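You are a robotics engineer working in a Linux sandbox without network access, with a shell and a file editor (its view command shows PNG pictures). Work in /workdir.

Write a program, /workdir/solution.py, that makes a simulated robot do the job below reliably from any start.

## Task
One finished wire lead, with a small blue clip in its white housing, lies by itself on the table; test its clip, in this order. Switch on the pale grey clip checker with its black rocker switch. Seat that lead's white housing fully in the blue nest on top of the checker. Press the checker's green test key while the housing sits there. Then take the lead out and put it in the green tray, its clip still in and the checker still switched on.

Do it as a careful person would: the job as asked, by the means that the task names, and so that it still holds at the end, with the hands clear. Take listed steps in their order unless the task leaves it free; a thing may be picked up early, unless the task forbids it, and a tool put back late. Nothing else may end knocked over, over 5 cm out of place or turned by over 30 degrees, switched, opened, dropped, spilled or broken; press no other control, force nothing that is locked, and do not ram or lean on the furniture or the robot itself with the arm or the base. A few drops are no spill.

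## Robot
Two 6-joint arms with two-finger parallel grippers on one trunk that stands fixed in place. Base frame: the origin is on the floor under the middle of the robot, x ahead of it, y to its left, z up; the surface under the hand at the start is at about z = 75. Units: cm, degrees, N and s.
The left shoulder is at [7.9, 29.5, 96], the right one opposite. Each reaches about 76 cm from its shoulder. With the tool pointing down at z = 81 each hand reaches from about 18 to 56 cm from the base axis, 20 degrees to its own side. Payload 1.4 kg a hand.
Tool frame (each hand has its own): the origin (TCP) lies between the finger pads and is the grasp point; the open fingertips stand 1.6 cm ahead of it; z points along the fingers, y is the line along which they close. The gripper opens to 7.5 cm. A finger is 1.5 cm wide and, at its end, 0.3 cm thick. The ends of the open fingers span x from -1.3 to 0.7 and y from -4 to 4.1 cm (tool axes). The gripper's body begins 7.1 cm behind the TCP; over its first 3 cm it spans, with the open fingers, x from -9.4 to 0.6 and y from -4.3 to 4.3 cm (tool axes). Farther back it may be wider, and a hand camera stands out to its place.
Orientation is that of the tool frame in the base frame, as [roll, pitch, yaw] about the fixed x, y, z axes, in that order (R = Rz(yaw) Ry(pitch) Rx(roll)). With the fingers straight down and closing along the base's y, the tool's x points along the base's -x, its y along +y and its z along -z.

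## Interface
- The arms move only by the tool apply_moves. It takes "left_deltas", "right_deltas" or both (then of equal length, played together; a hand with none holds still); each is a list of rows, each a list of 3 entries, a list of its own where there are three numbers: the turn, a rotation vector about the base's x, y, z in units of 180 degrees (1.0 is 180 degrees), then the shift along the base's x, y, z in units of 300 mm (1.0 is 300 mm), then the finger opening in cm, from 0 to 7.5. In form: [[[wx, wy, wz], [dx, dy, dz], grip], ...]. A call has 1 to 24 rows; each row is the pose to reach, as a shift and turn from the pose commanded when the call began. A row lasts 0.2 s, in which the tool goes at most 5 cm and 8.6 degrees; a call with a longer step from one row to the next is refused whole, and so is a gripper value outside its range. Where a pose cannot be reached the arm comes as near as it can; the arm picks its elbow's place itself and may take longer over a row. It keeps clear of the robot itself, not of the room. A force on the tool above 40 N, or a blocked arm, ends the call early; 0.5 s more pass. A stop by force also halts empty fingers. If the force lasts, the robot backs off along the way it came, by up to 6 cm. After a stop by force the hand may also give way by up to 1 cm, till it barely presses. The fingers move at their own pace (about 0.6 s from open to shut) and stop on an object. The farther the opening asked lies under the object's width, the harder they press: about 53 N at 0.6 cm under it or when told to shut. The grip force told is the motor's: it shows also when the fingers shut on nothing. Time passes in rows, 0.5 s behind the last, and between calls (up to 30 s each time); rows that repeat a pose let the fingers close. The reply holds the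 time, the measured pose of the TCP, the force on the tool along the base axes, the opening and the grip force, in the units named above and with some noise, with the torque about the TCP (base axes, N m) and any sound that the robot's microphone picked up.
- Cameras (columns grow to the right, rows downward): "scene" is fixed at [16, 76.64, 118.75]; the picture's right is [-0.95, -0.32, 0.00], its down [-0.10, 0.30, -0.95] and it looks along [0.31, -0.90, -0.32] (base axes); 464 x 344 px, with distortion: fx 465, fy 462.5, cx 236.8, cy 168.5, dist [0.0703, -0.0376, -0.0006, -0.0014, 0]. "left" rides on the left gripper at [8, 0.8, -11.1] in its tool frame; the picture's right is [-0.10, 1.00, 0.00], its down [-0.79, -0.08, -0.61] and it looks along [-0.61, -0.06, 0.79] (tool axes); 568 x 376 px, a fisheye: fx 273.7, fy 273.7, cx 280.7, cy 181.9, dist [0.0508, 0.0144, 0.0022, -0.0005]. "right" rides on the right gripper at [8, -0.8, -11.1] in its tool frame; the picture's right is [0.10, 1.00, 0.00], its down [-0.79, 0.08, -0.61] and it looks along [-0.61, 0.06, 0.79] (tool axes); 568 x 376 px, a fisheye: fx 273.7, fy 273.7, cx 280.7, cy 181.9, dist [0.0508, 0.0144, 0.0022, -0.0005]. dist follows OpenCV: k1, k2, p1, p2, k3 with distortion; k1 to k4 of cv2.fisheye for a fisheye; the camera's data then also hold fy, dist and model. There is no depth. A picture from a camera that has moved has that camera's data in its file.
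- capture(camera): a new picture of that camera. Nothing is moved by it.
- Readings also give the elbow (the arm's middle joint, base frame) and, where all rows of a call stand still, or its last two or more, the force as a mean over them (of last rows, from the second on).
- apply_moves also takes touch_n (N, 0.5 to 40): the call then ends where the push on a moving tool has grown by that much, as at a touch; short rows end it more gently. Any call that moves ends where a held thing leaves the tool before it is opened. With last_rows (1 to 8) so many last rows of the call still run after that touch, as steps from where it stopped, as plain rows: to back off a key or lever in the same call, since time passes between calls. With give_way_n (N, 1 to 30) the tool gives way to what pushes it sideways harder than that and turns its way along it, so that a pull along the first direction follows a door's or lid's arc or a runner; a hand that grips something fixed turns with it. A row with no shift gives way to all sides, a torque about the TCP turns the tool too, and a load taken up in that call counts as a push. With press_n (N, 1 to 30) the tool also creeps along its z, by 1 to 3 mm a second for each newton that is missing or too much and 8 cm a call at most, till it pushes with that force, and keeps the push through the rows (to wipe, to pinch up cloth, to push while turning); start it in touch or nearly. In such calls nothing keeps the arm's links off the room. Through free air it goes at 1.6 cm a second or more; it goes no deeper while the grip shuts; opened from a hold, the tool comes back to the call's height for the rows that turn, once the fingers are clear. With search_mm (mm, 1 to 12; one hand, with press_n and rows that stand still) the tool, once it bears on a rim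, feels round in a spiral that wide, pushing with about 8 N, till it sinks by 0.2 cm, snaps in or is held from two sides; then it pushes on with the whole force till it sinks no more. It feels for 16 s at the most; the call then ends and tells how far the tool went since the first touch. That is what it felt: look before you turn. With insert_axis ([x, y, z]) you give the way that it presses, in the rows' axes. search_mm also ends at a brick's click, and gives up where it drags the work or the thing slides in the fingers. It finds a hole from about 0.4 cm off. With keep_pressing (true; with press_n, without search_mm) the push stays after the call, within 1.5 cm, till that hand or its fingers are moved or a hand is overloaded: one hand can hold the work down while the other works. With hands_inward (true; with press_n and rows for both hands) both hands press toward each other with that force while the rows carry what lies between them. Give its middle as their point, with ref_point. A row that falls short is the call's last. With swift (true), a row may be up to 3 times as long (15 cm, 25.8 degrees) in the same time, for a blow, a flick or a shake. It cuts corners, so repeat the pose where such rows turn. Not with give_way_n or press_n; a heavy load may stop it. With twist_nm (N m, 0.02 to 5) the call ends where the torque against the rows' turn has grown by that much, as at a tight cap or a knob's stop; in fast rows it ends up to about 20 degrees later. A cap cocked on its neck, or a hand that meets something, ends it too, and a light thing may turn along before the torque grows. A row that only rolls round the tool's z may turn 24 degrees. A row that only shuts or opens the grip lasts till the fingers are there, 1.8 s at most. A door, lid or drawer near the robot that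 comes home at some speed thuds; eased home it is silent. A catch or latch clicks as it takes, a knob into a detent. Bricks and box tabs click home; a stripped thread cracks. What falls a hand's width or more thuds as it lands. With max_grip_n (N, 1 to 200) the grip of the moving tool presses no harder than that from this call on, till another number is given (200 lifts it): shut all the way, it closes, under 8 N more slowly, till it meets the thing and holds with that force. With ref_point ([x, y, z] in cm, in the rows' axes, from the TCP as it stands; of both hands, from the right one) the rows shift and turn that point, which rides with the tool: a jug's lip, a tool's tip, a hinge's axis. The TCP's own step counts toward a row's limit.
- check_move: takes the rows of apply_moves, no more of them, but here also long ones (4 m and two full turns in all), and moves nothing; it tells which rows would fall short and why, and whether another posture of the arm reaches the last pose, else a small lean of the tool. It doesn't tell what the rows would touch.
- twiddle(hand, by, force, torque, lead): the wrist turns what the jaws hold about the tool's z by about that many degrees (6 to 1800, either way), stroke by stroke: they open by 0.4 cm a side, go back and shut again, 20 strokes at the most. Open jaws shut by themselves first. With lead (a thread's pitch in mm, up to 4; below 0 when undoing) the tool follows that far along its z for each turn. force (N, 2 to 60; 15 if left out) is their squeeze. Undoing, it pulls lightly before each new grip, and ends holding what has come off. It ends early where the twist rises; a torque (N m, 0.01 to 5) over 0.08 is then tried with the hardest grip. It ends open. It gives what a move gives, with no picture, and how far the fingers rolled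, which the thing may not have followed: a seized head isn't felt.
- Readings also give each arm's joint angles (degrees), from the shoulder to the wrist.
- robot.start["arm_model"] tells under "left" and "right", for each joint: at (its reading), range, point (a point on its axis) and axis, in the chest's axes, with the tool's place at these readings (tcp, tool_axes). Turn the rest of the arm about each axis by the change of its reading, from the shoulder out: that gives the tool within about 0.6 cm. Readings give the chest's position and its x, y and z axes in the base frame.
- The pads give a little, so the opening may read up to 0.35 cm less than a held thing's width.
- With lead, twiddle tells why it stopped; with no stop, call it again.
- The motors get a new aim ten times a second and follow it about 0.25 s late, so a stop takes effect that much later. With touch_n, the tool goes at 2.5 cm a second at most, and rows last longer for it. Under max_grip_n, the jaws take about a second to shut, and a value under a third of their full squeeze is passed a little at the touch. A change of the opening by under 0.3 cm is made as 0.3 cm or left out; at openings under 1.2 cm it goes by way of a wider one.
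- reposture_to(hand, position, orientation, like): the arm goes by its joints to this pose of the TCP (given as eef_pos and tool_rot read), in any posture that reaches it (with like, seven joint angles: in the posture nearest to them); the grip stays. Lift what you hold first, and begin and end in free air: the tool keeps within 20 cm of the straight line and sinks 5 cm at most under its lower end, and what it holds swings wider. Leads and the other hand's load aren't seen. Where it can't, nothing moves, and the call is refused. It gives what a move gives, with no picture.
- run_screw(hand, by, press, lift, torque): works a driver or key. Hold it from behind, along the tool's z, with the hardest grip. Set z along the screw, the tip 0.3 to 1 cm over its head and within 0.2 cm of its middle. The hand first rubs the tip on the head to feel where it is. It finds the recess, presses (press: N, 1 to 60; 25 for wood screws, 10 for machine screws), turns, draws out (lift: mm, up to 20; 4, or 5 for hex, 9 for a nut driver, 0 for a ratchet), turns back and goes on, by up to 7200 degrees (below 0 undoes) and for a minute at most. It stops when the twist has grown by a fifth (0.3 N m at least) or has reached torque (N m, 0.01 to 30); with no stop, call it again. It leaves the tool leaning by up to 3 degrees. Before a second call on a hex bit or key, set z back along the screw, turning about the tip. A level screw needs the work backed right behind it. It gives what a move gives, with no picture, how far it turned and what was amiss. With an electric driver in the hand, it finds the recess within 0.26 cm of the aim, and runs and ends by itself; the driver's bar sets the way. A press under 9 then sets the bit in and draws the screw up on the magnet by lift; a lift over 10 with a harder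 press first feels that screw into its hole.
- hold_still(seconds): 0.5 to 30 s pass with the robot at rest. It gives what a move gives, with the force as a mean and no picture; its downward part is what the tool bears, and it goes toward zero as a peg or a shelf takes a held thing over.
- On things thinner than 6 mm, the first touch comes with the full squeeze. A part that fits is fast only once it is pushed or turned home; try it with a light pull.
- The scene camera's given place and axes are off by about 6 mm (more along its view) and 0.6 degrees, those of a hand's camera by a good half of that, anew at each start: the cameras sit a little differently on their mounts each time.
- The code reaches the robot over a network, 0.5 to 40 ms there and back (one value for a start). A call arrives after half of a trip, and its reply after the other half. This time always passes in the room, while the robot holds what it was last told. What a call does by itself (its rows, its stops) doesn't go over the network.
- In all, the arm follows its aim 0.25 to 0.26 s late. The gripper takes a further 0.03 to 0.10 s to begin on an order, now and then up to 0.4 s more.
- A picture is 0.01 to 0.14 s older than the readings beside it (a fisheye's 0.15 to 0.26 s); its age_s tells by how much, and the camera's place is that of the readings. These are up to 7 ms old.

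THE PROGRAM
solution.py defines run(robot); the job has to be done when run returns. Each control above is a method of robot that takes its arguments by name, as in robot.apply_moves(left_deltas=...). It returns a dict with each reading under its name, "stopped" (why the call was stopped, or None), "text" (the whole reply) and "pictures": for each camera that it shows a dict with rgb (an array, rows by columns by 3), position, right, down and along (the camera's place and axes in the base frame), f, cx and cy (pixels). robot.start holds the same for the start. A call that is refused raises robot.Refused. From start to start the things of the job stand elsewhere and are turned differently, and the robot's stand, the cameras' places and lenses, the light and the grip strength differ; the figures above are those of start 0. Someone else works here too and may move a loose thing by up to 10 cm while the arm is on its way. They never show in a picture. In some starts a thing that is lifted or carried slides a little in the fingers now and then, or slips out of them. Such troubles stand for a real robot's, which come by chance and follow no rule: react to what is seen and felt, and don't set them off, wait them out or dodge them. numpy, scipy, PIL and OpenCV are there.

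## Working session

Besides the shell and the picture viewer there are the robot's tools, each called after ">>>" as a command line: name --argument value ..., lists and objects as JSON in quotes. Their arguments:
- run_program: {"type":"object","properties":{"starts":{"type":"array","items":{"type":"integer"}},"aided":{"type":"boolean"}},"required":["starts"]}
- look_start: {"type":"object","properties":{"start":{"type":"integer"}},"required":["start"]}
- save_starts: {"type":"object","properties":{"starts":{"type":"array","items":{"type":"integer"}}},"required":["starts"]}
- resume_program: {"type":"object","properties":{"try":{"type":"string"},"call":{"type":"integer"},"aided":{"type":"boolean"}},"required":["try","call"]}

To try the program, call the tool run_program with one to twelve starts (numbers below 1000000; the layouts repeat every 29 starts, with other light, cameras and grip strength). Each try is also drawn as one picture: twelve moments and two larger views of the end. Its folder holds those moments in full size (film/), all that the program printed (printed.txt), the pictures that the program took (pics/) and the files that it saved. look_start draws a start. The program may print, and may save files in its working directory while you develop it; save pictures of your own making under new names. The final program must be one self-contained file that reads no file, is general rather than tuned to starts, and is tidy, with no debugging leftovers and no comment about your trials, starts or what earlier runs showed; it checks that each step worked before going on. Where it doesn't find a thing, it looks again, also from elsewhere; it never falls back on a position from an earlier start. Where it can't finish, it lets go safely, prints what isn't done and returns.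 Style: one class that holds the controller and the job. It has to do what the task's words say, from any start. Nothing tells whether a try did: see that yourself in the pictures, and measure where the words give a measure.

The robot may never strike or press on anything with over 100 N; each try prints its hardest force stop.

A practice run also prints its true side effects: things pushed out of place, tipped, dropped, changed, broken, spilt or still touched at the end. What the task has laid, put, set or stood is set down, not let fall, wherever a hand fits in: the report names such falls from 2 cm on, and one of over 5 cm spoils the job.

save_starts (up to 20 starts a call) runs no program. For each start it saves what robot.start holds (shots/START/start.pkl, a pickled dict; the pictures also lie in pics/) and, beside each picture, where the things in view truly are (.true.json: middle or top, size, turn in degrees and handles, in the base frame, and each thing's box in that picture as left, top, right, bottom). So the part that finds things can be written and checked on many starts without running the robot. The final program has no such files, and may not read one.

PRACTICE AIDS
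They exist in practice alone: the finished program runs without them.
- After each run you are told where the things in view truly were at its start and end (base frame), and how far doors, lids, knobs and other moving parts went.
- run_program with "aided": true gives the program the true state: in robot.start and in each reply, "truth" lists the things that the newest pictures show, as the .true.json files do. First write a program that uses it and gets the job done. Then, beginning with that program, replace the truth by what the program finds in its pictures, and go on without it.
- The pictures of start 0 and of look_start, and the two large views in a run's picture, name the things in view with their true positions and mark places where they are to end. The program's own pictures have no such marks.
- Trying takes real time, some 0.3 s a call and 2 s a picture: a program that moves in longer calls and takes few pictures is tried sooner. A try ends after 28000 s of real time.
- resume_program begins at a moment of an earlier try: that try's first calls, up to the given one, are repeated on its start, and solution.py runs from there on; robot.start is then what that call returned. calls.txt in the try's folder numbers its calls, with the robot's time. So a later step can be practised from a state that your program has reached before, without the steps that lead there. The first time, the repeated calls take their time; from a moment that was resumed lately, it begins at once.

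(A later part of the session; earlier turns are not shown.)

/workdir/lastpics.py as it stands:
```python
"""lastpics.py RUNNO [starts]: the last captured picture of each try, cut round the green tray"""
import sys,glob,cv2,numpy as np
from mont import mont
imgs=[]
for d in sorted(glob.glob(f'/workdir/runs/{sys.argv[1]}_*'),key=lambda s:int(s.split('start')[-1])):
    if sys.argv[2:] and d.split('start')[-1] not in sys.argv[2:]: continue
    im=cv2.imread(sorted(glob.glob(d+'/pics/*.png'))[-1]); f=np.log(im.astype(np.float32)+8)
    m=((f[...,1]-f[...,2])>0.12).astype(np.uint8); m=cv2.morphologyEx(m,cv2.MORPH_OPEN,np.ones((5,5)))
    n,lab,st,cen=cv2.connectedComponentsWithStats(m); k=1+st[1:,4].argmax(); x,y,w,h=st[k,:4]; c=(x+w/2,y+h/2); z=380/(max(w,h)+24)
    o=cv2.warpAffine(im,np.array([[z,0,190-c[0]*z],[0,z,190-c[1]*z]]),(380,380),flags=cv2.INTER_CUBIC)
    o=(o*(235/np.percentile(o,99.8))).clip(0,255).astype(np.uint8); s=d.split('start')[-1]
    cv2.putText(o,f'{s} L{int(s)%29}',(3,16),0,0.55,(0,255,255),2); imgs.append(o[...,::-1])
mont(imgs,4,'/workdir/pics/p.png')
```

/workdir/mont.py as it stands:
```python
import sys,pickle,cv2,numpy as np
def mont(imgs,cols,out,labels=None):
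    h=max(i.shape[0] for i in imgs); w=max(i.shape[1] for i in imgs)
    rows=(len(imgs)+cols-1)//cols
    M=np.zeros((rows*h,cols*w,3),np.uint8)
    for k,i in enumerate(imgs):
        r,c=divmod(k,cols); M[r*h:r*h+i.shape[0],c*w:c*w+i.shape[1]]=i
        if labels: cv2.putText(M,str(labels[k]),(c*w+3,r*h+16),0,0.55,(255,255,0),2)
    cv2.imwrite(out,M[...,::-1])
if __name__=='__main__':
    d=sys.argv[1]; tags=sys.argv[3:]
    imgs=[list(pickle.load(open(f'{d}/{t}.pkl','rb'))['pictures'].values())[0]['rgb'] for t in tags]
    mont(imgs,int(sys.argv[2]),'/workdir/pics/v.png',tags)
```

>>> run_program --starts '[550986,597273,379167,390343,346410,375319,729473,569023,42137,687606,789719,316588]'

```text
start 550986: the program ran to its end; ended at 246 s after 126 calls; force stops 0; side effects: none; picture: runs/030_start550986/film.png
truly, at the start (base frame, cm): checker power switch middle [53.8, 0.3, 79.1], turned to -12.0 degrees (shut -12.0, open 12.0); finished wire lead middle [34.2, -8.0, 75.4], turned -90.0 degrees; checker nest top [57.7, -0.3, 79.4], turned -90.0 degrees; checker test key middle [53.8, -3.5, 79.4], slid to -0.0 (shut 0.0, open 0.3); pass tray middle [55.3, 12.0, 76.4], turned -22.0 degrees; rework tray middle [45.3, -7.7, 76.3], turned -90.0 degrees; parts scale tare button middle [43.9, -31.4, 76.9], slid to -0.0 (shut 0.0, open 0.2); clip checker middle [56.5, -3.5, 77.8], turned -90.0 degrees; flexible wire lead middle [52.5, 31.0, 78.3], turned 122.0 degrees; parts scale middle [52.5, -25.9, 75.9], turned -90.0 degrees; flexible wire lead middle [55.1, 31.0, 77.5], turned 135.0 degrees; banded lead hank middle [56.1, 34.2, 76.9], turned -90.0 degrees; flexible wire lead middle [62.8, -1.2, 75.5], turned -179.0 degrees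; flexible wire lead middle [49.1, 43.7, 75.4], turned 80.0 degrees; flexible wire lead middle [65.4, -2.4, 75.4], turned 177.0 degrees; flexible wire lead middle [66.7, -3.0, 75.4], turned 175.0 degrees
truly, at the end (base frame, cm): checker power switch middle [53.8, 0.3, 79.1], turned to 12.0 degrees (shut -12.0, open 12.0); finished wire lead middle [49.7, 15.8, 75.8], turned -130.0 degrees; checker nest top [57.7, -0.3, 79.4], turned -90.0 degrees; checker test key middle [53.8, -3.5, 79.4], slid to -0.0 (shut 0.0, open 0.3); pass tray middle [55.0, 12.1, 76.4], turned -22.0 degrees; parts scale tare button middle [43.9, -31.4, 76.9], slid to -0.0 (shut 0.0, open 0.2); flexible wire lead middle [52.5, 31.0, 78.3], turned 122.0 degrees; banded lead hank middle [56.1, 34.2, 76.9], turned -90.0 degrees; flexible wire lead middle [49.1, 43.7, 75.4], turned 80.0 degrees; parts scale middle [52.5, -25.9, 75.9], turned -90.0 degrees; flexible wire lead middle [55.1, 31.0, 77.5], turned 135.0 degrees; rework tray middle [45.3, -7.7, 76.3], turned -90.0 degrees; retainer clip middle [52.4, 48.2, 75.2], turned 170.0 degrees; retainer clip middle [53.8, 47.4, 76.0], turned 62.0 degrees; retainer clip middle [53.3, 48.7, 76.2], turned -78.0 degrees; retainer clip middle [54.3, 47.8, 76.4], turned -26.0 degrees
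truly, parts that move: checker power switch turns from -12 (shut) to 12 (open) degrees: -12 at the start, -12 to 12 on the way, 12 at the end; checker test key slides from 0 (shut) to 3 (open) mm: -0 at the start, -0 to 3 on the way, -0 at the end; parts scale tare button slides from 0 (shut) to 2 (open) mm: -0 at the start, -0 to -0 on the way, -0 at the end

start 597273: the program ran to its end; ended at 266 s after 148 calls; force stops 0; side effects: none; picture: runs/030_start597273/film.png
truly, at the start (base frame, cm): checker power switch middle [63.8, 5.3, 79.1], turned to -12.0 degrees (shut -12.0, open 12.0); finished wire lead middle [44.2, -3.0, 75.4], turned -90.0 degrees; checker nest top [67.7, 4.7, 79.4], turned -90.0 degrees; checker test key middle [63.8, 1.5, 79.4], slid to -0.0 (shut 0.0, open 0.3); pass tray middle [56.6, 20.7, 76.3], turned -179.0 degrees; rework tray middle [55.3, -2.7, 76.3], turned -90.0 degrees; parts scale tare button middle [53.9, -26.4, 76.9], slid to -0.0 (shut 0.0, open 0.2); flexible wire lead middle [62.5, 36.0, 78.3], turned 122.0 degrees; parts scale middle [62.5, -20.9, 75.9], turned -90.0 degrees; clip checker middle [66.5, 1.5, 77.8], turned -90.0 degrees
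truly, at the end (base frame, cm): checker power switch middle [63.8, 5.3, 79.1], turned to 12.0 degrees (shut -12.0, open 12.0); finished wire lead middle [50.2, 22.4, 75.8], turned -107.0 degrees; checker nest top [67.7, 4.7, 79.4], turned -90.0 degrees; checker test key middle [63.8, 1.5, 79.4], slid to -0.0 (shut 0.0, open 0.3); pass tray middle [56.3, 20.7, 76.3], turned -179.0 degrees; parts scale tare button middle [53.9, -26.4, 76.9], slid to -0.0 (shut 0.0, open 0.2); flexible wire lead middle [62.5, 36.0, 78.3], turned 122.0 degrees; banded lead hank middle [66.1, 39.2, 76.9], turned -90.0 degrees; flexible wire lead middle [59.1, 48.7, 75.4], turned 80.0 degrees; flexible wire lead middle [65.1, 36.0, 77.5], turned 135.0 degrees; parts scale middle [62.5, -20.9, 75.9], turned -90.0 degrees
truly, parts that move: checker power switch turns from -12 (shut) to 12 (open) degrees: -12 at the start, -12 to 12 on the way, 12 at the end; checker test key slides from 0 (shut) to 3 (open) mm: -0 at the start, -0 to 3 on the way, -0 at the end; parts scale tare button slides from 0 (shut) to 2 (open) mm: -0 at the start, -0 to -0 on the way, -0 at the end

start 379167: the program ran to its end; ended at 295 s after 147 calls; force stops 0; side effects: none; picture: runs/030_start379167/film.png
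truly, at the start (base frame, cm): checker power switch middle [58.8, -4.7, 79.1], turned to -12.0 degrees (shut -12.0, open 12.0); finished wire lead middle [39.2, -13.0, 75.4], turned -90.0 degrees; checker nest top [62.7, -5.3, 79.4], turned -90.0 degrees; checker test key middle [58.8, -8.5, 79.4], slid to -0.0 (shut 0.0, open 0.3); pass tray middle [63.5, 7.2, 76.4], turned -167.0 degrees; rework tray middle [50.3, -12.7, 76.3], turned -90.0 degrees; parts scale tare button middle [48.9, -36.4, 76.9], slid to -0.0 (shut 0.0, open 0.2); clip checker middle [61.5, -8.5, 77.8], turned -90.0 degrees; parts scale middle [57.5, -30.9, 75.9], turned -90.0 degrees; flexible wire lead middle [57.5, 26.0, 78.3], turned 122.0 degrees; flexible wire lead middle [60.1, 26.0, 77.5], turned 135.0 degrees; banded lead hank middle [61.1, 29.2, 76.9], turned -90.0 degrees; flexible wire lead middle [67.8, -6.2, 75.4], turned -178.0 degrees
truly, at the end (base frame, cm): checker power switch middle [58.8, -4.7, 79.1], turned to 12.0 degrees (shut -12.0, open 12.0); finished wire lead middle [57.4, 7.0, 75.9], turned 103.0 degrees; checker nest top [62.7, -5.3, 79.4], turned -90.0 degrees; checker test key middle [58.8, -8.5, 79.4], slid to -0.0 (shut 0.0, open 0.3); pass tray middle [63.4, 7.2, 76.4], turned -167.0 degrees; parts scale tare button middle [48.9, -36.4, 76.9], slid to -0.0 (shut 0.0, open 0.2); flexible wire lead middle [54.1, 38.6, 75.4], turned 80.0 degrees; flexible wire lead middle [57.5, 26.0, 78.3], turned 122.0 degrees; banded lead hank middle [61.1, 29.2, 76.9], turned -90.0 degrees; parts scale middle [57.5, -30.9, 75.9], turned -90.0 degrees; rework tray middle [50.3, -12.7, 76.3], turned -90.0 degrees; flexible wire lead middle [60.1, 26.0, 77.5], turned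 135.0 degrees; retainer clip middle [57.4, 43.2, 75.2], turned 170.0 degrees; retainer clip middle [57.5, 45.4, 76.2], turned 101.0 degrees; retainer clip middle [58.3, 43.7, 76.2], turned -78.0 degrees; retainer clip middle [58.8, 42.4, 76.0], turned 62.0 degrees
truly, parts that move: checker power switch turns from -12 (shut) to 12 (open) degrees: -12 at the start, -12 to 12 on the way, 12 at the end; checker test key slides from 0 (shut) to 3 (open) mm: -0 at the start, -0 to 3 on the way, -0 at the end; parts scale tare button slides from 0 (shut) to 2 (open) mm: -0 at the start, -0 to -0 on the way, -0 at the end

start 390343: the program ran to its end; ended at 312 s after 158 calls; force stops 0; side effects: none; picture: runs/030_start390343/film.png
truly, at the start (base frame, cm): checker power switch middle [63.8, -4.7, 79.1], turned to -12.0 degrees (shut -12.0, open 12.0); finished wire lead middle [44.2, -13.0, 75.4], turned -90.0 degrees; checker nest top [67.7, -5.3, 79.4], turned -90.0 degrees; checker test key middle [63.8, -8.5, 79.4], slid to -0.0 (shut 0.0, open 0.3); pass tray middle [67.6, 10.5, 76.4], turned -66.0 degrees; rework tray middle [55.3, -12.7, 76.3], turned -90.0 degrees; parts scale tare button middle [53.9, -36.4, 76.9], slid to -0.0 (shut 0.0, open 0.2); flexible wire lead middle [62.5, 25.9, 78.3], turned 122.0 degrees; banded lead hank middle [66.1, 29.2, 76.9], turned -90.0 degrees; clip checker middle [66.5, -8.5, 77.8], turned -90.0 degrees; flexible wire lead middle [65.1, 26.0, 77.5], turned 135.0 degrees; parts scale middle [62.5, -30.9, 75.9], turned -90.0 degrees; flexible wire lead middle [59.1, 38.6, 75.4], turned 80.0 degrees
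truly, at the end (base frame, cm): checker power switch middle [63.8, -4.7, 79.1], turned to 12.0 degrees (shut -12.0, open 12.0); finished wire lead middle [65.1, 16.7, 76.1], turned 21.0 degrees; checker nest top [67.7, -5.3, 79.4], turned -90.0 degrees; checker test key middle [63.8, -8.5, 79.4], slid to -0.0 (shut 0.0, open 0.3); pass tray middle [67.5, 10.7, 76.4], turned -67.0 degrees; parts scale tare button middle [53.9, -36.4, 76.9], slid to -0.0 (shut 0.0, open 0.2); flexible wire lead middle [59.1, 38.6, 75.4], turned 80.0 degrees; rework tray middle [55.3, -12.7, 76.3], turned -90.0 degrees; flexible wire lead middle [62.5, 25.9, 78.3], turned 122.0 degrees; banded lead hank middle [66.1, 29.2, 76.9], turned -90.0 degrees; parts scale middle [62.5, -30.9, 75.9], turned -90.0 degrees; flexible wire lead middle [65.1, 26.0, 77.5], turned 135.0 degrees; retainer clip middle [62.4, 43.2, 75.2], turned 170.0 degrees; retainer clip middle [62.5, 45.4, 76.2], turned 101.0 degrees; retainer clip middle [63.3, 43.7, 76.2], turned -78.0 degrees; retainer clip middle [62.5, 45.0, 75.6], turned 127.0 degrees
truly, parts that move: checker power switch turns from -12 (shut) to 12 (open) degrees: -12 at the start, -12 to 12 on the way, 12 at the end; checker test key slides from 0 (shut) to 3 (open) mm: -0 at the start, -0 to 3 on the way, -0 at the end; parts scale tare button slides from 0 (shut) to 2 (open) mm: -0 at the start, -0 to -0 on the way, -0 at the end

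start 346410: the program ran to its end; ended at 301 s after 157 calls; force stops 0; side effects: none; picture: runs/030_start346410/film.png
truly, at the start (base frame, cm): checker power switch middle [63.8, 0.3, 79.1], turned to -12.0 degrees (shut -12.0, open 12.0); finished wire lead middle [44.2, -8.0, 75.4], turned -90.0 degrees; checker nest top [67.7, -0.3, 79.4], turned -90.0 degrees; checker test key middle [63.8, -3.5, 79.4], slid to -0.0 (shut 0.0, open 0.3); pass tray middle [56.6, 15.0, 76.3], turned 127.0 degrees; rework tray middle [55.3, -7.7, 76.3], turned -90.0 degrees; parts scale tare button middle [53.9, -31.4, 76.9], slid to -0.0 (shut 0.0, open 0.2); parts scale middle [62.5, -25.9, 75.9], turned -90.0 degrees; clip checker middle [66.5, -3.5, 77.8], turned -90.0 degrees; flexible wire lead middle [62.5, 30.9, 78.3], turned 122.0 degrees; banded lead hank middle [66.1, 34.2, 76.9], turned -90.0 degrees; flexible wire lead middle [65.1, 31.0, 77.5], turned 135.0 degrees
truly, at the end (base frame, cm): checker power switch middle [63.8, 0.3, 79.1], turned to 12.0 degrees (shut -12.0, open 12.0); finished wire lead middle [53.6, 20.6, 76.1], turned 35.0 degrees; checker nest top [67.7, -0.3, 79.4], turned -90.0 degrees; checker test key middle [63.8, -3.5, 79.4], slid to -0.0 (shut 0.0, open 0.3); pass tray middle [56.5, 15.1, 76.3], turned 127.0 degrees; parts scale tare button middle [53.9, -31.4, 76.9], slid to -0.0 (shut 0.0, open 0.2); flexible wire lead middle [62.5, 30.9, 78.3], turned 122.0 degrees; flexible wire lead middle [59.1, 43.6, 75.4], turned 80.0 degrees; banded lead hank middle [66.1, 34.2, 76.9], turned -90.0 degrees; parts scale middle [62.5, -25.9, 75.9], turned -90.0 degrees; rework tray middle [55.3, -7.7, 76.3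], turned -90.0 degrees; flexible wire lead middle [65.1, 31.0, 77.5], turned 135.0 degrees
truly, parts that move: checker power switch turns from -12 (shut) to 12 (open) degrees: -12 at the start, -12 to 12 on the way, 12 at the end; checker test key slides from 0 (shut) to 3 (open) mm: -0 at the start, -0 to 3 on the way, -0 at the end; parts scale tare button slides from 0 (shut) to 2 (open) mm: -0 at the start, -0 to -0 on the way, -0 at the end

start 375319: the program ran to its end; ended at 250 s after 129 calls; force stops 0; side effects: none; picture: runs/030_start375319/film.png
truly, at the start (base frame, cm): checker power switch middle [53.8, -4.7, 79.1], turned to -12.0 degrees (shut -12.0, open 12.0); finished wire lead middle [34.2, -13.0, 75.4], turned -90.0 degrees; checker nest top [57.7, -5.3, 79.4], turned -90.0 degrees; checker test key middle [53.8, -8.5, 79.4], slid to -0.0 (shut 0.0, open 0.3); pass tray middle [56.1, 10.9, 76.3], turned 156.0 degrees; rework tray middle [45.3, -12.7, 76.3], turned -90.0 degrees; flexible wire lead middle [52.5, 26.0, 78.3], turned 122.0 degrees; parts scale tare button middle [43.9, -36.4, 76.9], slid to -0.0 (shut 0.0, open 0.2); flexible wire lead middle [55.1, 26.0, 77.5], turned 135.0 degrees; clip checker middle [56.5, -8.5, 77.8], turned -90.0 degrees; banded lead hank middle [56.1, 29.2, 76.9], turned -90.0 degrees; parts scale middle [52.5, -30.9, 75.9], turned -90.0 degrees; flexible wire lead middle [49.1, 38.7, 75.4], turned 80.0 degrees; flexible wire lead middle [62.8, -6.2, 75.5], turned -178.0 degrees; flexible wire lead middle [64.1, -6.8, 75.4], turned 179.0 degrees; flexible wire lead middle [65.4, -7.4, 75.4], turned 177.0 degrees
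truly, at the end (base frame, cm): checker power switch middle [53.8, -4.7, 79.1], turned to 12.0 degrees (shut -12.0, open 12.0); finished wire lead middle [50.4, 14.9, 75.8], turned -132.0 degrees; checker nest top [57.7, -5.3, 79.4], turned -90.0 degrees; checker test key middle [53.8, -8.5, 79.4], slid to -0.0 (shut 0.0, open 0.3); pass tray middle [55.7, 11.0, 76.3], turned 157.0 degrees; parts scale tare button middle [43.9, -36.4, 76.9], slid to -0.0 (shut 0.0, open 0.2); flexible wire lead middle [49.1, 38.7, 75.4], turned 80.0 degrees; flexible wire lead middle [52.5, 26.0, 78.3], turned 122.0 degrees; banded lead hank middle [56.1, 29.2, 76.9], turned -90.0 degrees; parts scale middle [52.5, -30.9, 75.9], turned -90.0 degrees; flexible wire lead middle [55.1, 26.0, 77.5], turned 135.0 degrees; rework tray middle [45.3, -12.7, 76.3], turned -90.0 degrees; retainer clip middle [52.4, 43.2, 75.2], turned 170.0 degrees; retainer clip middle [53.3, 43.7, 76.2], turned -78.0 degrees; retainer clip middle [53.8, 42.4, 76.0], turned 62.0 degrees; retainer clip middle [52.5, 45.4, 76.2], turned 101.0 degrees
truly, parts that move: checker power switch turns from -12 (shut) to 12 (open) degrees: -12 at the start, -12 to 12 on the way, 12 at the end; checker test key slides from 0 (shut) to 3 (open) mm: -0 at the start, -0 to 3 on the way, -0 at the end; parts scale tare button slides from 0 (shut) to 2 (open) mm: -0 at the start, -0 to -0 on the way, -0 at the end

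start 729473: the program ran to its end; ended at 247 s after 121 calls; force stops 0; side effects: none; picture: runs/030_start729473/film.png
truly, at the start (base frame, cm): checker power switch middle [58.8, 0.3, 79.1], turned to -12.0 degrees (shut -12.0, open 12.0); finished wire lead middle [39.2, -8.0, 75.4], turned -90.0 degrees; checker nest top [62.7, -0.3, 79.4], turned -90.0 degrees; checker test key middle [58.8, -3.5, 79.4], slid to -0.0 (shut 0.0, open 0.3); pass tray middle [37.7, 15.7, 76.3], turned -110.0 degrees; rework tray middle [50.3, -7.7, 76.3], turned -90.0 degrees; parts scale tare button middle [48.9, -31.4, 76.9], slid to -0.0 (shut 0.0, open 0.2); parts scale middle [57.5, -25.9, 75.9], turned -90.0 degrees; flexible wire lead middle [57.5, 31.0, 78.3], turned 122.0 degrees; clip checker middle [61.5, -3.5, 77.8], turned -90.0 degrees; flexible wire lead middle [60.1, 31.0, 77.5], turned 135.0 degrees; banded lead hank middle [61.1, 34.2, 76.9], turned -90.0 degrees
truly, at the end (base frame, cm): checker power switch middle [58.8, 0.3, 79.1], turned to 12.0 degrees (shut -12.0, open 12.0); finished wire lead middle [41.1, 21.4, 75.8], turned 138.0 degrees; checker nest top [62.7, -0.3, 79.4], turned -90.0 degrees; checker test key middle [58.8, -3.5, 79.4], slid to -0.0 (shut 0.0, open 0.3); pass tray middle [37.7, 15.7, 76.3], turned -110.0 degrees; parts scale tare button middle [48.9, -31.4, 76.9], slid to -0.0 (shut 0.0, open 0.2); flexible wire lead middle [57.5, 31.0, 78.3], turned 122.0 degrees; banded lead hank middle [61.1, 34.2, 76.9], turned -90.0 degrees; flexible wire lead middle [54.1, 43.6, 75.4], turned 80.0 degrees; parts scale middle [57.5, -25.9, 75.9], turned -90.0 degrees; flexible wire lead middle [60.1,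 31.0, 77.5], turned 135.0 degrees; rework tray middle [50.3, -7.7, 76.3], turned -90.0 degrees
truly, parts that move: checker power switch turns from -12 (shut) to 12 (open) degrees: -12 at the start, -12 to 12 on the way, 12 at the end; checker test key slides from 0 (shut) to 3 (open) mm: -0 at the start, -0 to 3 on the way, -0 at the end; parts scale tare button slides from 0 (shut) to 2 (open) mm: -0 at the start, -0 to -0 on the way, -0 at the end

start 569023: the program ran to its end; ended at 243 s after 124 calls; force stops 0; side effects: none; picture: runs/030_start569023/film.png
truly, at the start (base frame, cm): checker power switch middle [58.8, 0.3, 79.1], turned to -12.0 degrees (shut -12.0, open 12.0); finished wire lead middle [39.2, -8.0, 75.4], turned -90.0 degrees; checker nest top [62.7, -0.3, 79.4], turned -90.0 degrees; checker test key middle [58.8, -3.5, 79.4], slid to -0.0 (shut 0.0, open 0.3); pass tray middle [38.7, 16.3, 76.3], turned 16.0 degrees; rework tray middle [50.3, -7.7, 76.3], turned -90.0 degrees; parts scale tare button middle [48.9, -31.4, 76.9], slid to -0.0 (shut 0.0, open 0.2); parts scale middle [57.5, -25.9, 75.9], turned -90.0 degrees; flexible wire lead middle [57.5, 31.0, 78.3], turned 122.0 degrees; clip checker middle [61.5, -3.5, 77.8], turned -90.0 degrees; flexible wire lead middle [60.1, 31.0, 77.5], turned 135.0 degrees; banded lead hank middle [61.1, 34.2, 76.9], turned -90.0 degrees; flexible wire lead middle [54.1, 43.6, 75.4], turned 80.0 degrees
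truly, at the end (base frame, cm): checker power switch middle [58.8, 0.3, 79.1], turned to 12.0 degrees (shut -12.0, open 12.0); finished wire lead middle [31.9, 16.4, 75.8], turned -94.0 degrees; checker nest top [62.7, -0.3, 79.4], turned -90.0 degrees; checker test key middle [58.8, -3.5, 79.4], slid to -0.0 (shut 0.0, open 0.3); pass tray middle [38.7, 16.3, 76.3], turned 16.0 degrees; parts scale tare button middle [48.9, -31.4, 76.9], slid to -0.0 (shut 0.0, open 0.2); flexible wire lead middle [57.5, 31.0, 78.3], turned 122.0 degrees; banded lead hank middle [61.1, 34.2, 76.9], turned -90.0 degrees; flexible wire lead middle [54.1, 43.6, 75.4], turned 80.0 degrees; parts scale middle [57.5, -25.9, 75.9], turned -90.0 degrees; flexible wire lead middle [60.1, 31.0, 77.5], turned 135.0 degrees; rework tray middle [50.3, -7.7, 76.3], turned -90.0 degrees; retainer clip middle [58.3, 48.7, 76.2], turned -78.0 degrees; retainer clip middle [57.5, 50.4, 76.2], turned 101.0 degrees; retainer clip middle [59.4, 50.3, 76.7], turned -91.0 degrees; retainer clip middle [58.9, 51.9, 77.1], turned 23.0 degrees
truly, parts that move: checker power switch turns from -12 (shut) to 12 (open) degrees: -12 at the start, -12 to 12 on the way, 12 at the end; checker test key slides from 0 (shut) to 3 (open) mm: -0 at the start, -0 to 3 on the way, -0 at the end; parts scale tare button slides from 0 (shut) to 2 (open) mm: -0 at the start, -0 to -0 on the way, -0 at the end

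start 42137: the program ran to its end; ended at 321 s after 159 calls; force stops 0; side effects: none; picture: runs/030_start42137/film.png
truly, at the start (base frame, cm): checker power switch middle [58.8, 5.3, 79.1], turned to -12.0 degrees (shut -12.0, open 12.0); finished wire lead middle [39.2, -3.0, 75.4], turned -90.0 degrees; checker nest top [62.7, 4.7, 79.4], turned -90.0 degrees; checker test key middle [58.8, 1.5, 79.4], slid to -0.0 (shut 0.0, open 0.3); pass tray middle [63.0, 17.2, 76.4], turned 17.0 degrees; rework tray middle [50.3, -2.7, 76.3], turned -90.0 degrees; parts scale tare button middle [48.9, -26.4, 76.9], slid to -0.0 (shut 0.0, open 0.2); parts scale middle [57.5, -20.9, 75.9], turned -90.0 degrees; clip checker middle [61.5, 1.5, 77.8], turned -90.0 degrees
truly, at the end (base frame, cm): checker power switch middle [58.8, 5.3, 79.1], turned to 12.0 degrees (shut -12.0, open 12.0); finished wire lead middle [56.7, 16.4, 76.0], turned 108.0 degrees; checker nest top [62.7, 4.7, 79.4], turned -90.0 degrees; checker test key middle [58.8, 1.5, 79.4], slid to -0.0 (shut 0.0, open 0.3); pass tray middle [62.9, 17.2, 76.4], turned 17.0 degrees; parts scale tare button middle [48.9, -26.4, 76.9], slid to -0.0 (shut 0.0, open 0.2); flexible wire lead middle [57.5, 36.0, 78.3], turned 122.0 degrees; banded lead hank middle [61.1, 39.2, 76.9], turned -90.0 degrees; flexible wire lead middle [60.1, 36.0, 77.5], turned 135.0 degrees; flexible wire lead middle [54.1, 48.6, 75.4], turned 80.0 degrees; parts scale middle [57.5, -20.9, 75.9], turned -90.0 degrees; retainer clip middle [57.4, 53.2, 75.2], turned 170.0 degrees; retainer clip middle [58.8, 52.4, 76.0], turned 62.0 degrees; retainer clip middle [58.3, 53.7, 76.2], turned -78.0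 degrees; retainer clip middle [58.9, 52.2, 75.4], turned -26.0 degrees; retainer clip middle [59.3, 52.8, 76.4], turned -26.0 degrees
truly, parts that move: checker power switch turns from -12 (shut) to 12 (open) degrees: -12 at the start, -12 to 12 on the way, 12 at the end; checker test key slides from 0 (shut) to 3 (open) mm: -0 at the start, -0 to 3 on the way, -0 at the end; parts scale tare button slides from 0 (shut) to 2 (open) mm: -0 at the start, -0 to -0 on the way, -0 at the end

start 687606: the program ran to its end; ended at 234 s after 118 calls; force stops 0; side effects: none; picture: runs/030_start687606/film.png
truly, at the start (base frame, cm): checker power switch middle [58.8, 0.3, 79.1], turned to -12.0 degrees (shut -12.0, open 12.0); finished wire lead middle [39.2, -8.0, 75.4], turned -90.0 degrees; checker nest top [62.7, -0.3, 79.4], turned -90.0 degrees; checker test key middle [58.8, -3.5, 79.4], slid to -0.0 (shut 0.0, open 0.3); pass tray middle [41.9, 13.8, 76.3], turned 139.0 degrees; rework tray middle [50.3, -7.7, 76.3], turned -90.0 degrees; parts scale tare button middle [48.9, -31.4, 76.9], slid to -0.0 (shut 0.0, open 0.2); flexible wire lead middle [57.5, 31.0, 78.3], turned 122.0 degrees; parts scale middle [57.5, -25.9, 75.9], turned -90.0 degrees; flexible wire lead middle [60.1, 31.0, 77.5], turned 135.0 degrees; banded lead hank middle [61.1, 34.2, 76.9], turned -90.0 degrees; clip checker middle [61.5, -3.5, 77.8], turned -90.0 degrees; flexible wire lead middle [54.1, 43.6, 75.4], turned 80.0 degrees
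truly, at the end (base frame, cm): checker power switch middle [58.8, 0.3, 79.1], turned to 12.0 degrees (shut -12.0, open 12.0); finished wire lead middle [37.9, 19.2, 75.8], turned -151.0 degrees; checker nest top [62.7, -0.3, 79.4], turned -90.0 degrees; checker test key middle [58.8, -3.5, 79.4], slid to -0.0 (shut 0.0, open 0.3); pass tray middle [41.8, 13.9, 76.3], turned 139.0 degrees; parts scale tare button middle [48.9, -31.4, 76.9], slid to -0.0 (shut 0.0, open 0.2); flexible wire lead middle [57.5, 31.0, 78.3], turned 122.0 degrees; banded lead hank middle [61.1, 34.2, 76.9], turned -90.0 degrees; flexible wire lead middle [54.1, 43.6, 75.4], turned 80.0 degrees; flexible wire lead middle [60.1, 31.0, 77.5], turned 135.0 degrees; parts scale middle [57.5, -25.9, 75.9], turned -90.0 degrees; retainer clip middle [57.4, 48.2, 75.2], turned 170.0 degrees; retainer clip middle [58.8, 47.4, 76.0], turned 62.0 degrees; rework tray middle [50.3, -7.7, 76.3], turned -90.0 degrees; retainer clip middle [58.3, 48.7, 76.2], turned -78.0 degrees; retainer clip middle [57.5, 50.4, 76.2], turned 101.0 degrees
truly, parts that move: checker power switch turns from -12 (shut) to 12 (open) degrees: -12 at the start, -12 to 12 on the way, 12 at the end; checker test key slides from 0 (shut) to 3 (open) mm: -0 at the start, -0 to 3 on the way, -0 at the end; parts scale tare button slides from 0 (shut) to 2 (open) mm: -0 at the start, -0 to -0 on the way, -0 at the end

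start 789719: the program ran to its end; ended at 247 s after 124 calls; force stops 0; side effects: none; picture: runs/030_start789719/film.png
truly, at the start (base frame, cm): checker power switch middle [58.8, 0.3, 79.1], turned to -12.0 degrees (shut -12.0, open 12.0); finished wire lead middle [39.2, -8.0, 75.4], turned -90.0 degrees; checker nest top [62.7, -0.3, 79.4], turned -90.0 degrees; checker test key middle [58.8, -3.5, 79.4], slid to -0.0 (shut 0.0, open 0.3); pass tray middle [42.2, 21.0, 76.3], turned -103.0 degrees; rework tray middle [50.3, -7.7, 76.3], turned -90.0 degrees; parts scale tare button middle [48.9, -31.4, 76.9], slid to -0.0 (shut 0.0, open 0.2); clip checker middle [61.5, -3.5, 77.8], turned -90.0 degrees; parts scale middle [57.5, -25.9, 75.9], turned -90.0 degrees; flexible wire lead middle [57.5, 31.0, 78.3], turned 122.0 degrees; banded lead hank middle [61.1, 34.2, 76.9], turned -90.0 degrees; flexible wire lead middle [60.1, 31.0, 77.5], turned 135.0 degrees; flexible wire lead middle [54.1, 43.7, 75.4], turned 80.0 degrees; flexible wire lead middle [67.8, -1.2, 75.4], turned -178.0 degrees
truly, at the end (base frame, cm): checker power switch middle [58.8, 0.3, 79.1], turned to 12.0 degrees (shut -12.0, open 12.0); finished wire lead middle [44.8, 27.1, 75.9], turned 146.0 degrees; checker nest top [62.7, -0.3, 79.4], turned -90.0 degrees; checker test key middle [58.8, -3.5, 79.4], slid to -0.0 (shut 0.0, open 0.3); pass tray middle [42.2, 21.0, 76.3], turned -103.0 degrees; parts scale tare button middle [48.9, -31.4, 76.9], slid to -0.0 (shut 0.0, open 0.2); flexible wire lead middle [57.5, 31.0, 78.3], turned 122.0 degrees; banded lead hank middle [61.1, 34.2, 76.9], turned -90.0 degrees; flexible wire lead middle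 [54.1, 43.7, 75.4], turned 80.0 degrees; parts scale middle [57.5, -25.9, 75.9], turned -90.0 degrees; flexible wire lead middle [60.1, 31.0, 77.5], turned 135.0 degrees; rework tray middle [50.3, -7.7, 76.3], turned -90.0 degrees; retainer clip middle [57.5, 50.4, 76.2], turned 101.0 degrees
truly, parts that move: checker power switch turns from -12 (shut) to 12 (open) degrees: -12 at the start, -12 to 12 on the way, 12 at the end; checker test key slides from 0 (shut) to 3 (open) mm: -0 at the start, -0 to 3 on the way, -0 at the end; parts scale tare button slides from 0 (shut) to 2 (open) mm: -0 at the start, -0 to -0 on the way, -0 at the end

start 316588: the program ran to its end; ended at 320 s after 169 calls; force stops 0; side effects: none; picture: runs/030_start316588/film.png
truly, at the start (base frame, cm): checker power switch middle [63.8, 0.3, 79.1], turned to -12.0 degrees (shut -12.0, open 12.0); finished wire lead middle [44.2, -8.0, 75.4], turned -90.0 degrees; checker nest top [67.7, -0.3, 79.4], turned -90.0 degrees; checker test key middle [63.8, -3.5, 79.4], slid to -0.0 (shut 0.0, open 0.3); pass tray middle [59.3, 13.6, 76.3], turned -155.0 degrees; rework tray middle [55.3, -7.7, 76.3], turned -90.0 degrees; flexible wire lead middle [62.5, 30.9, 78.3], turned 122.0 degrees; banded lead hank middle [66.1, 34.2, 76.9], turned -90.0 degrees; flexible wire lead middle [65.1, 31.0, 77.5], turned 135.0 degrees; parts scale tare button middle [53.9, -31.4, 76.9], slid to -0.0 (shut 0.0, open 0.2)
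truly, at the end (base frame, cm): checker power switch middle [63.8, 0.2, 79.1], turned to 12.0 degrees (shut -12.0, open 12.0); finished wire lead middle [53.0, 11.9, 76.0], turned 117.0 degrees; checker nest top [67.7, -0.3, 79.4], turned -90.0 degrees; checker test key middle [63.8, -3.5, 79.4], slid to -0.0 (shut 0.0, open 0.3); pass tray middle [59.0, 13.5, 76.3], turned -154.0 degrees; parts scale tare button middle [53.9, -31.4, 76.9], slid to -0.0 (shut 0.0, open 0.2); flexible wire lead middle [62.5, 30.9, 78.3], turned 122.0 degrees; flexible wire lead middle [59.1, 43.6, 75.4], turned 80.0 degrees; banded lead hank middle [66.1, 34.2, 76.9], turned -90.0 degrees; parts scale middle [62.5, -25.9, 75.9], turned -90.0 degrees; flexible wire lead middle [65.1, 31.0, 77.5], turned 135.0 degrees; rework tray middle [55.3, -7.7, 76.3], turned -90.0 degrees
truly, parts that move: checker power switch turns from -12 (shut) to 12 (open) degrees: -12 at the start, -12 to 12 on the way, 12 at the end; checker test key slides from 0 (shut) to 3 (open) mm: -0 at the start, -0 to 3 on the way, -0 at the end; parts scale tare button slides from 0 (shut) to 2 (open) mm: -0 at the start, -0 to -0 on the way, -0 at the end
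```

```bash
cd /workdir && cmp solution.py dev/final_b.py && echo same && wc solution.py && python3 lastpics.py 030
```

```text
same
 1302  7997 63724 solution.py
```

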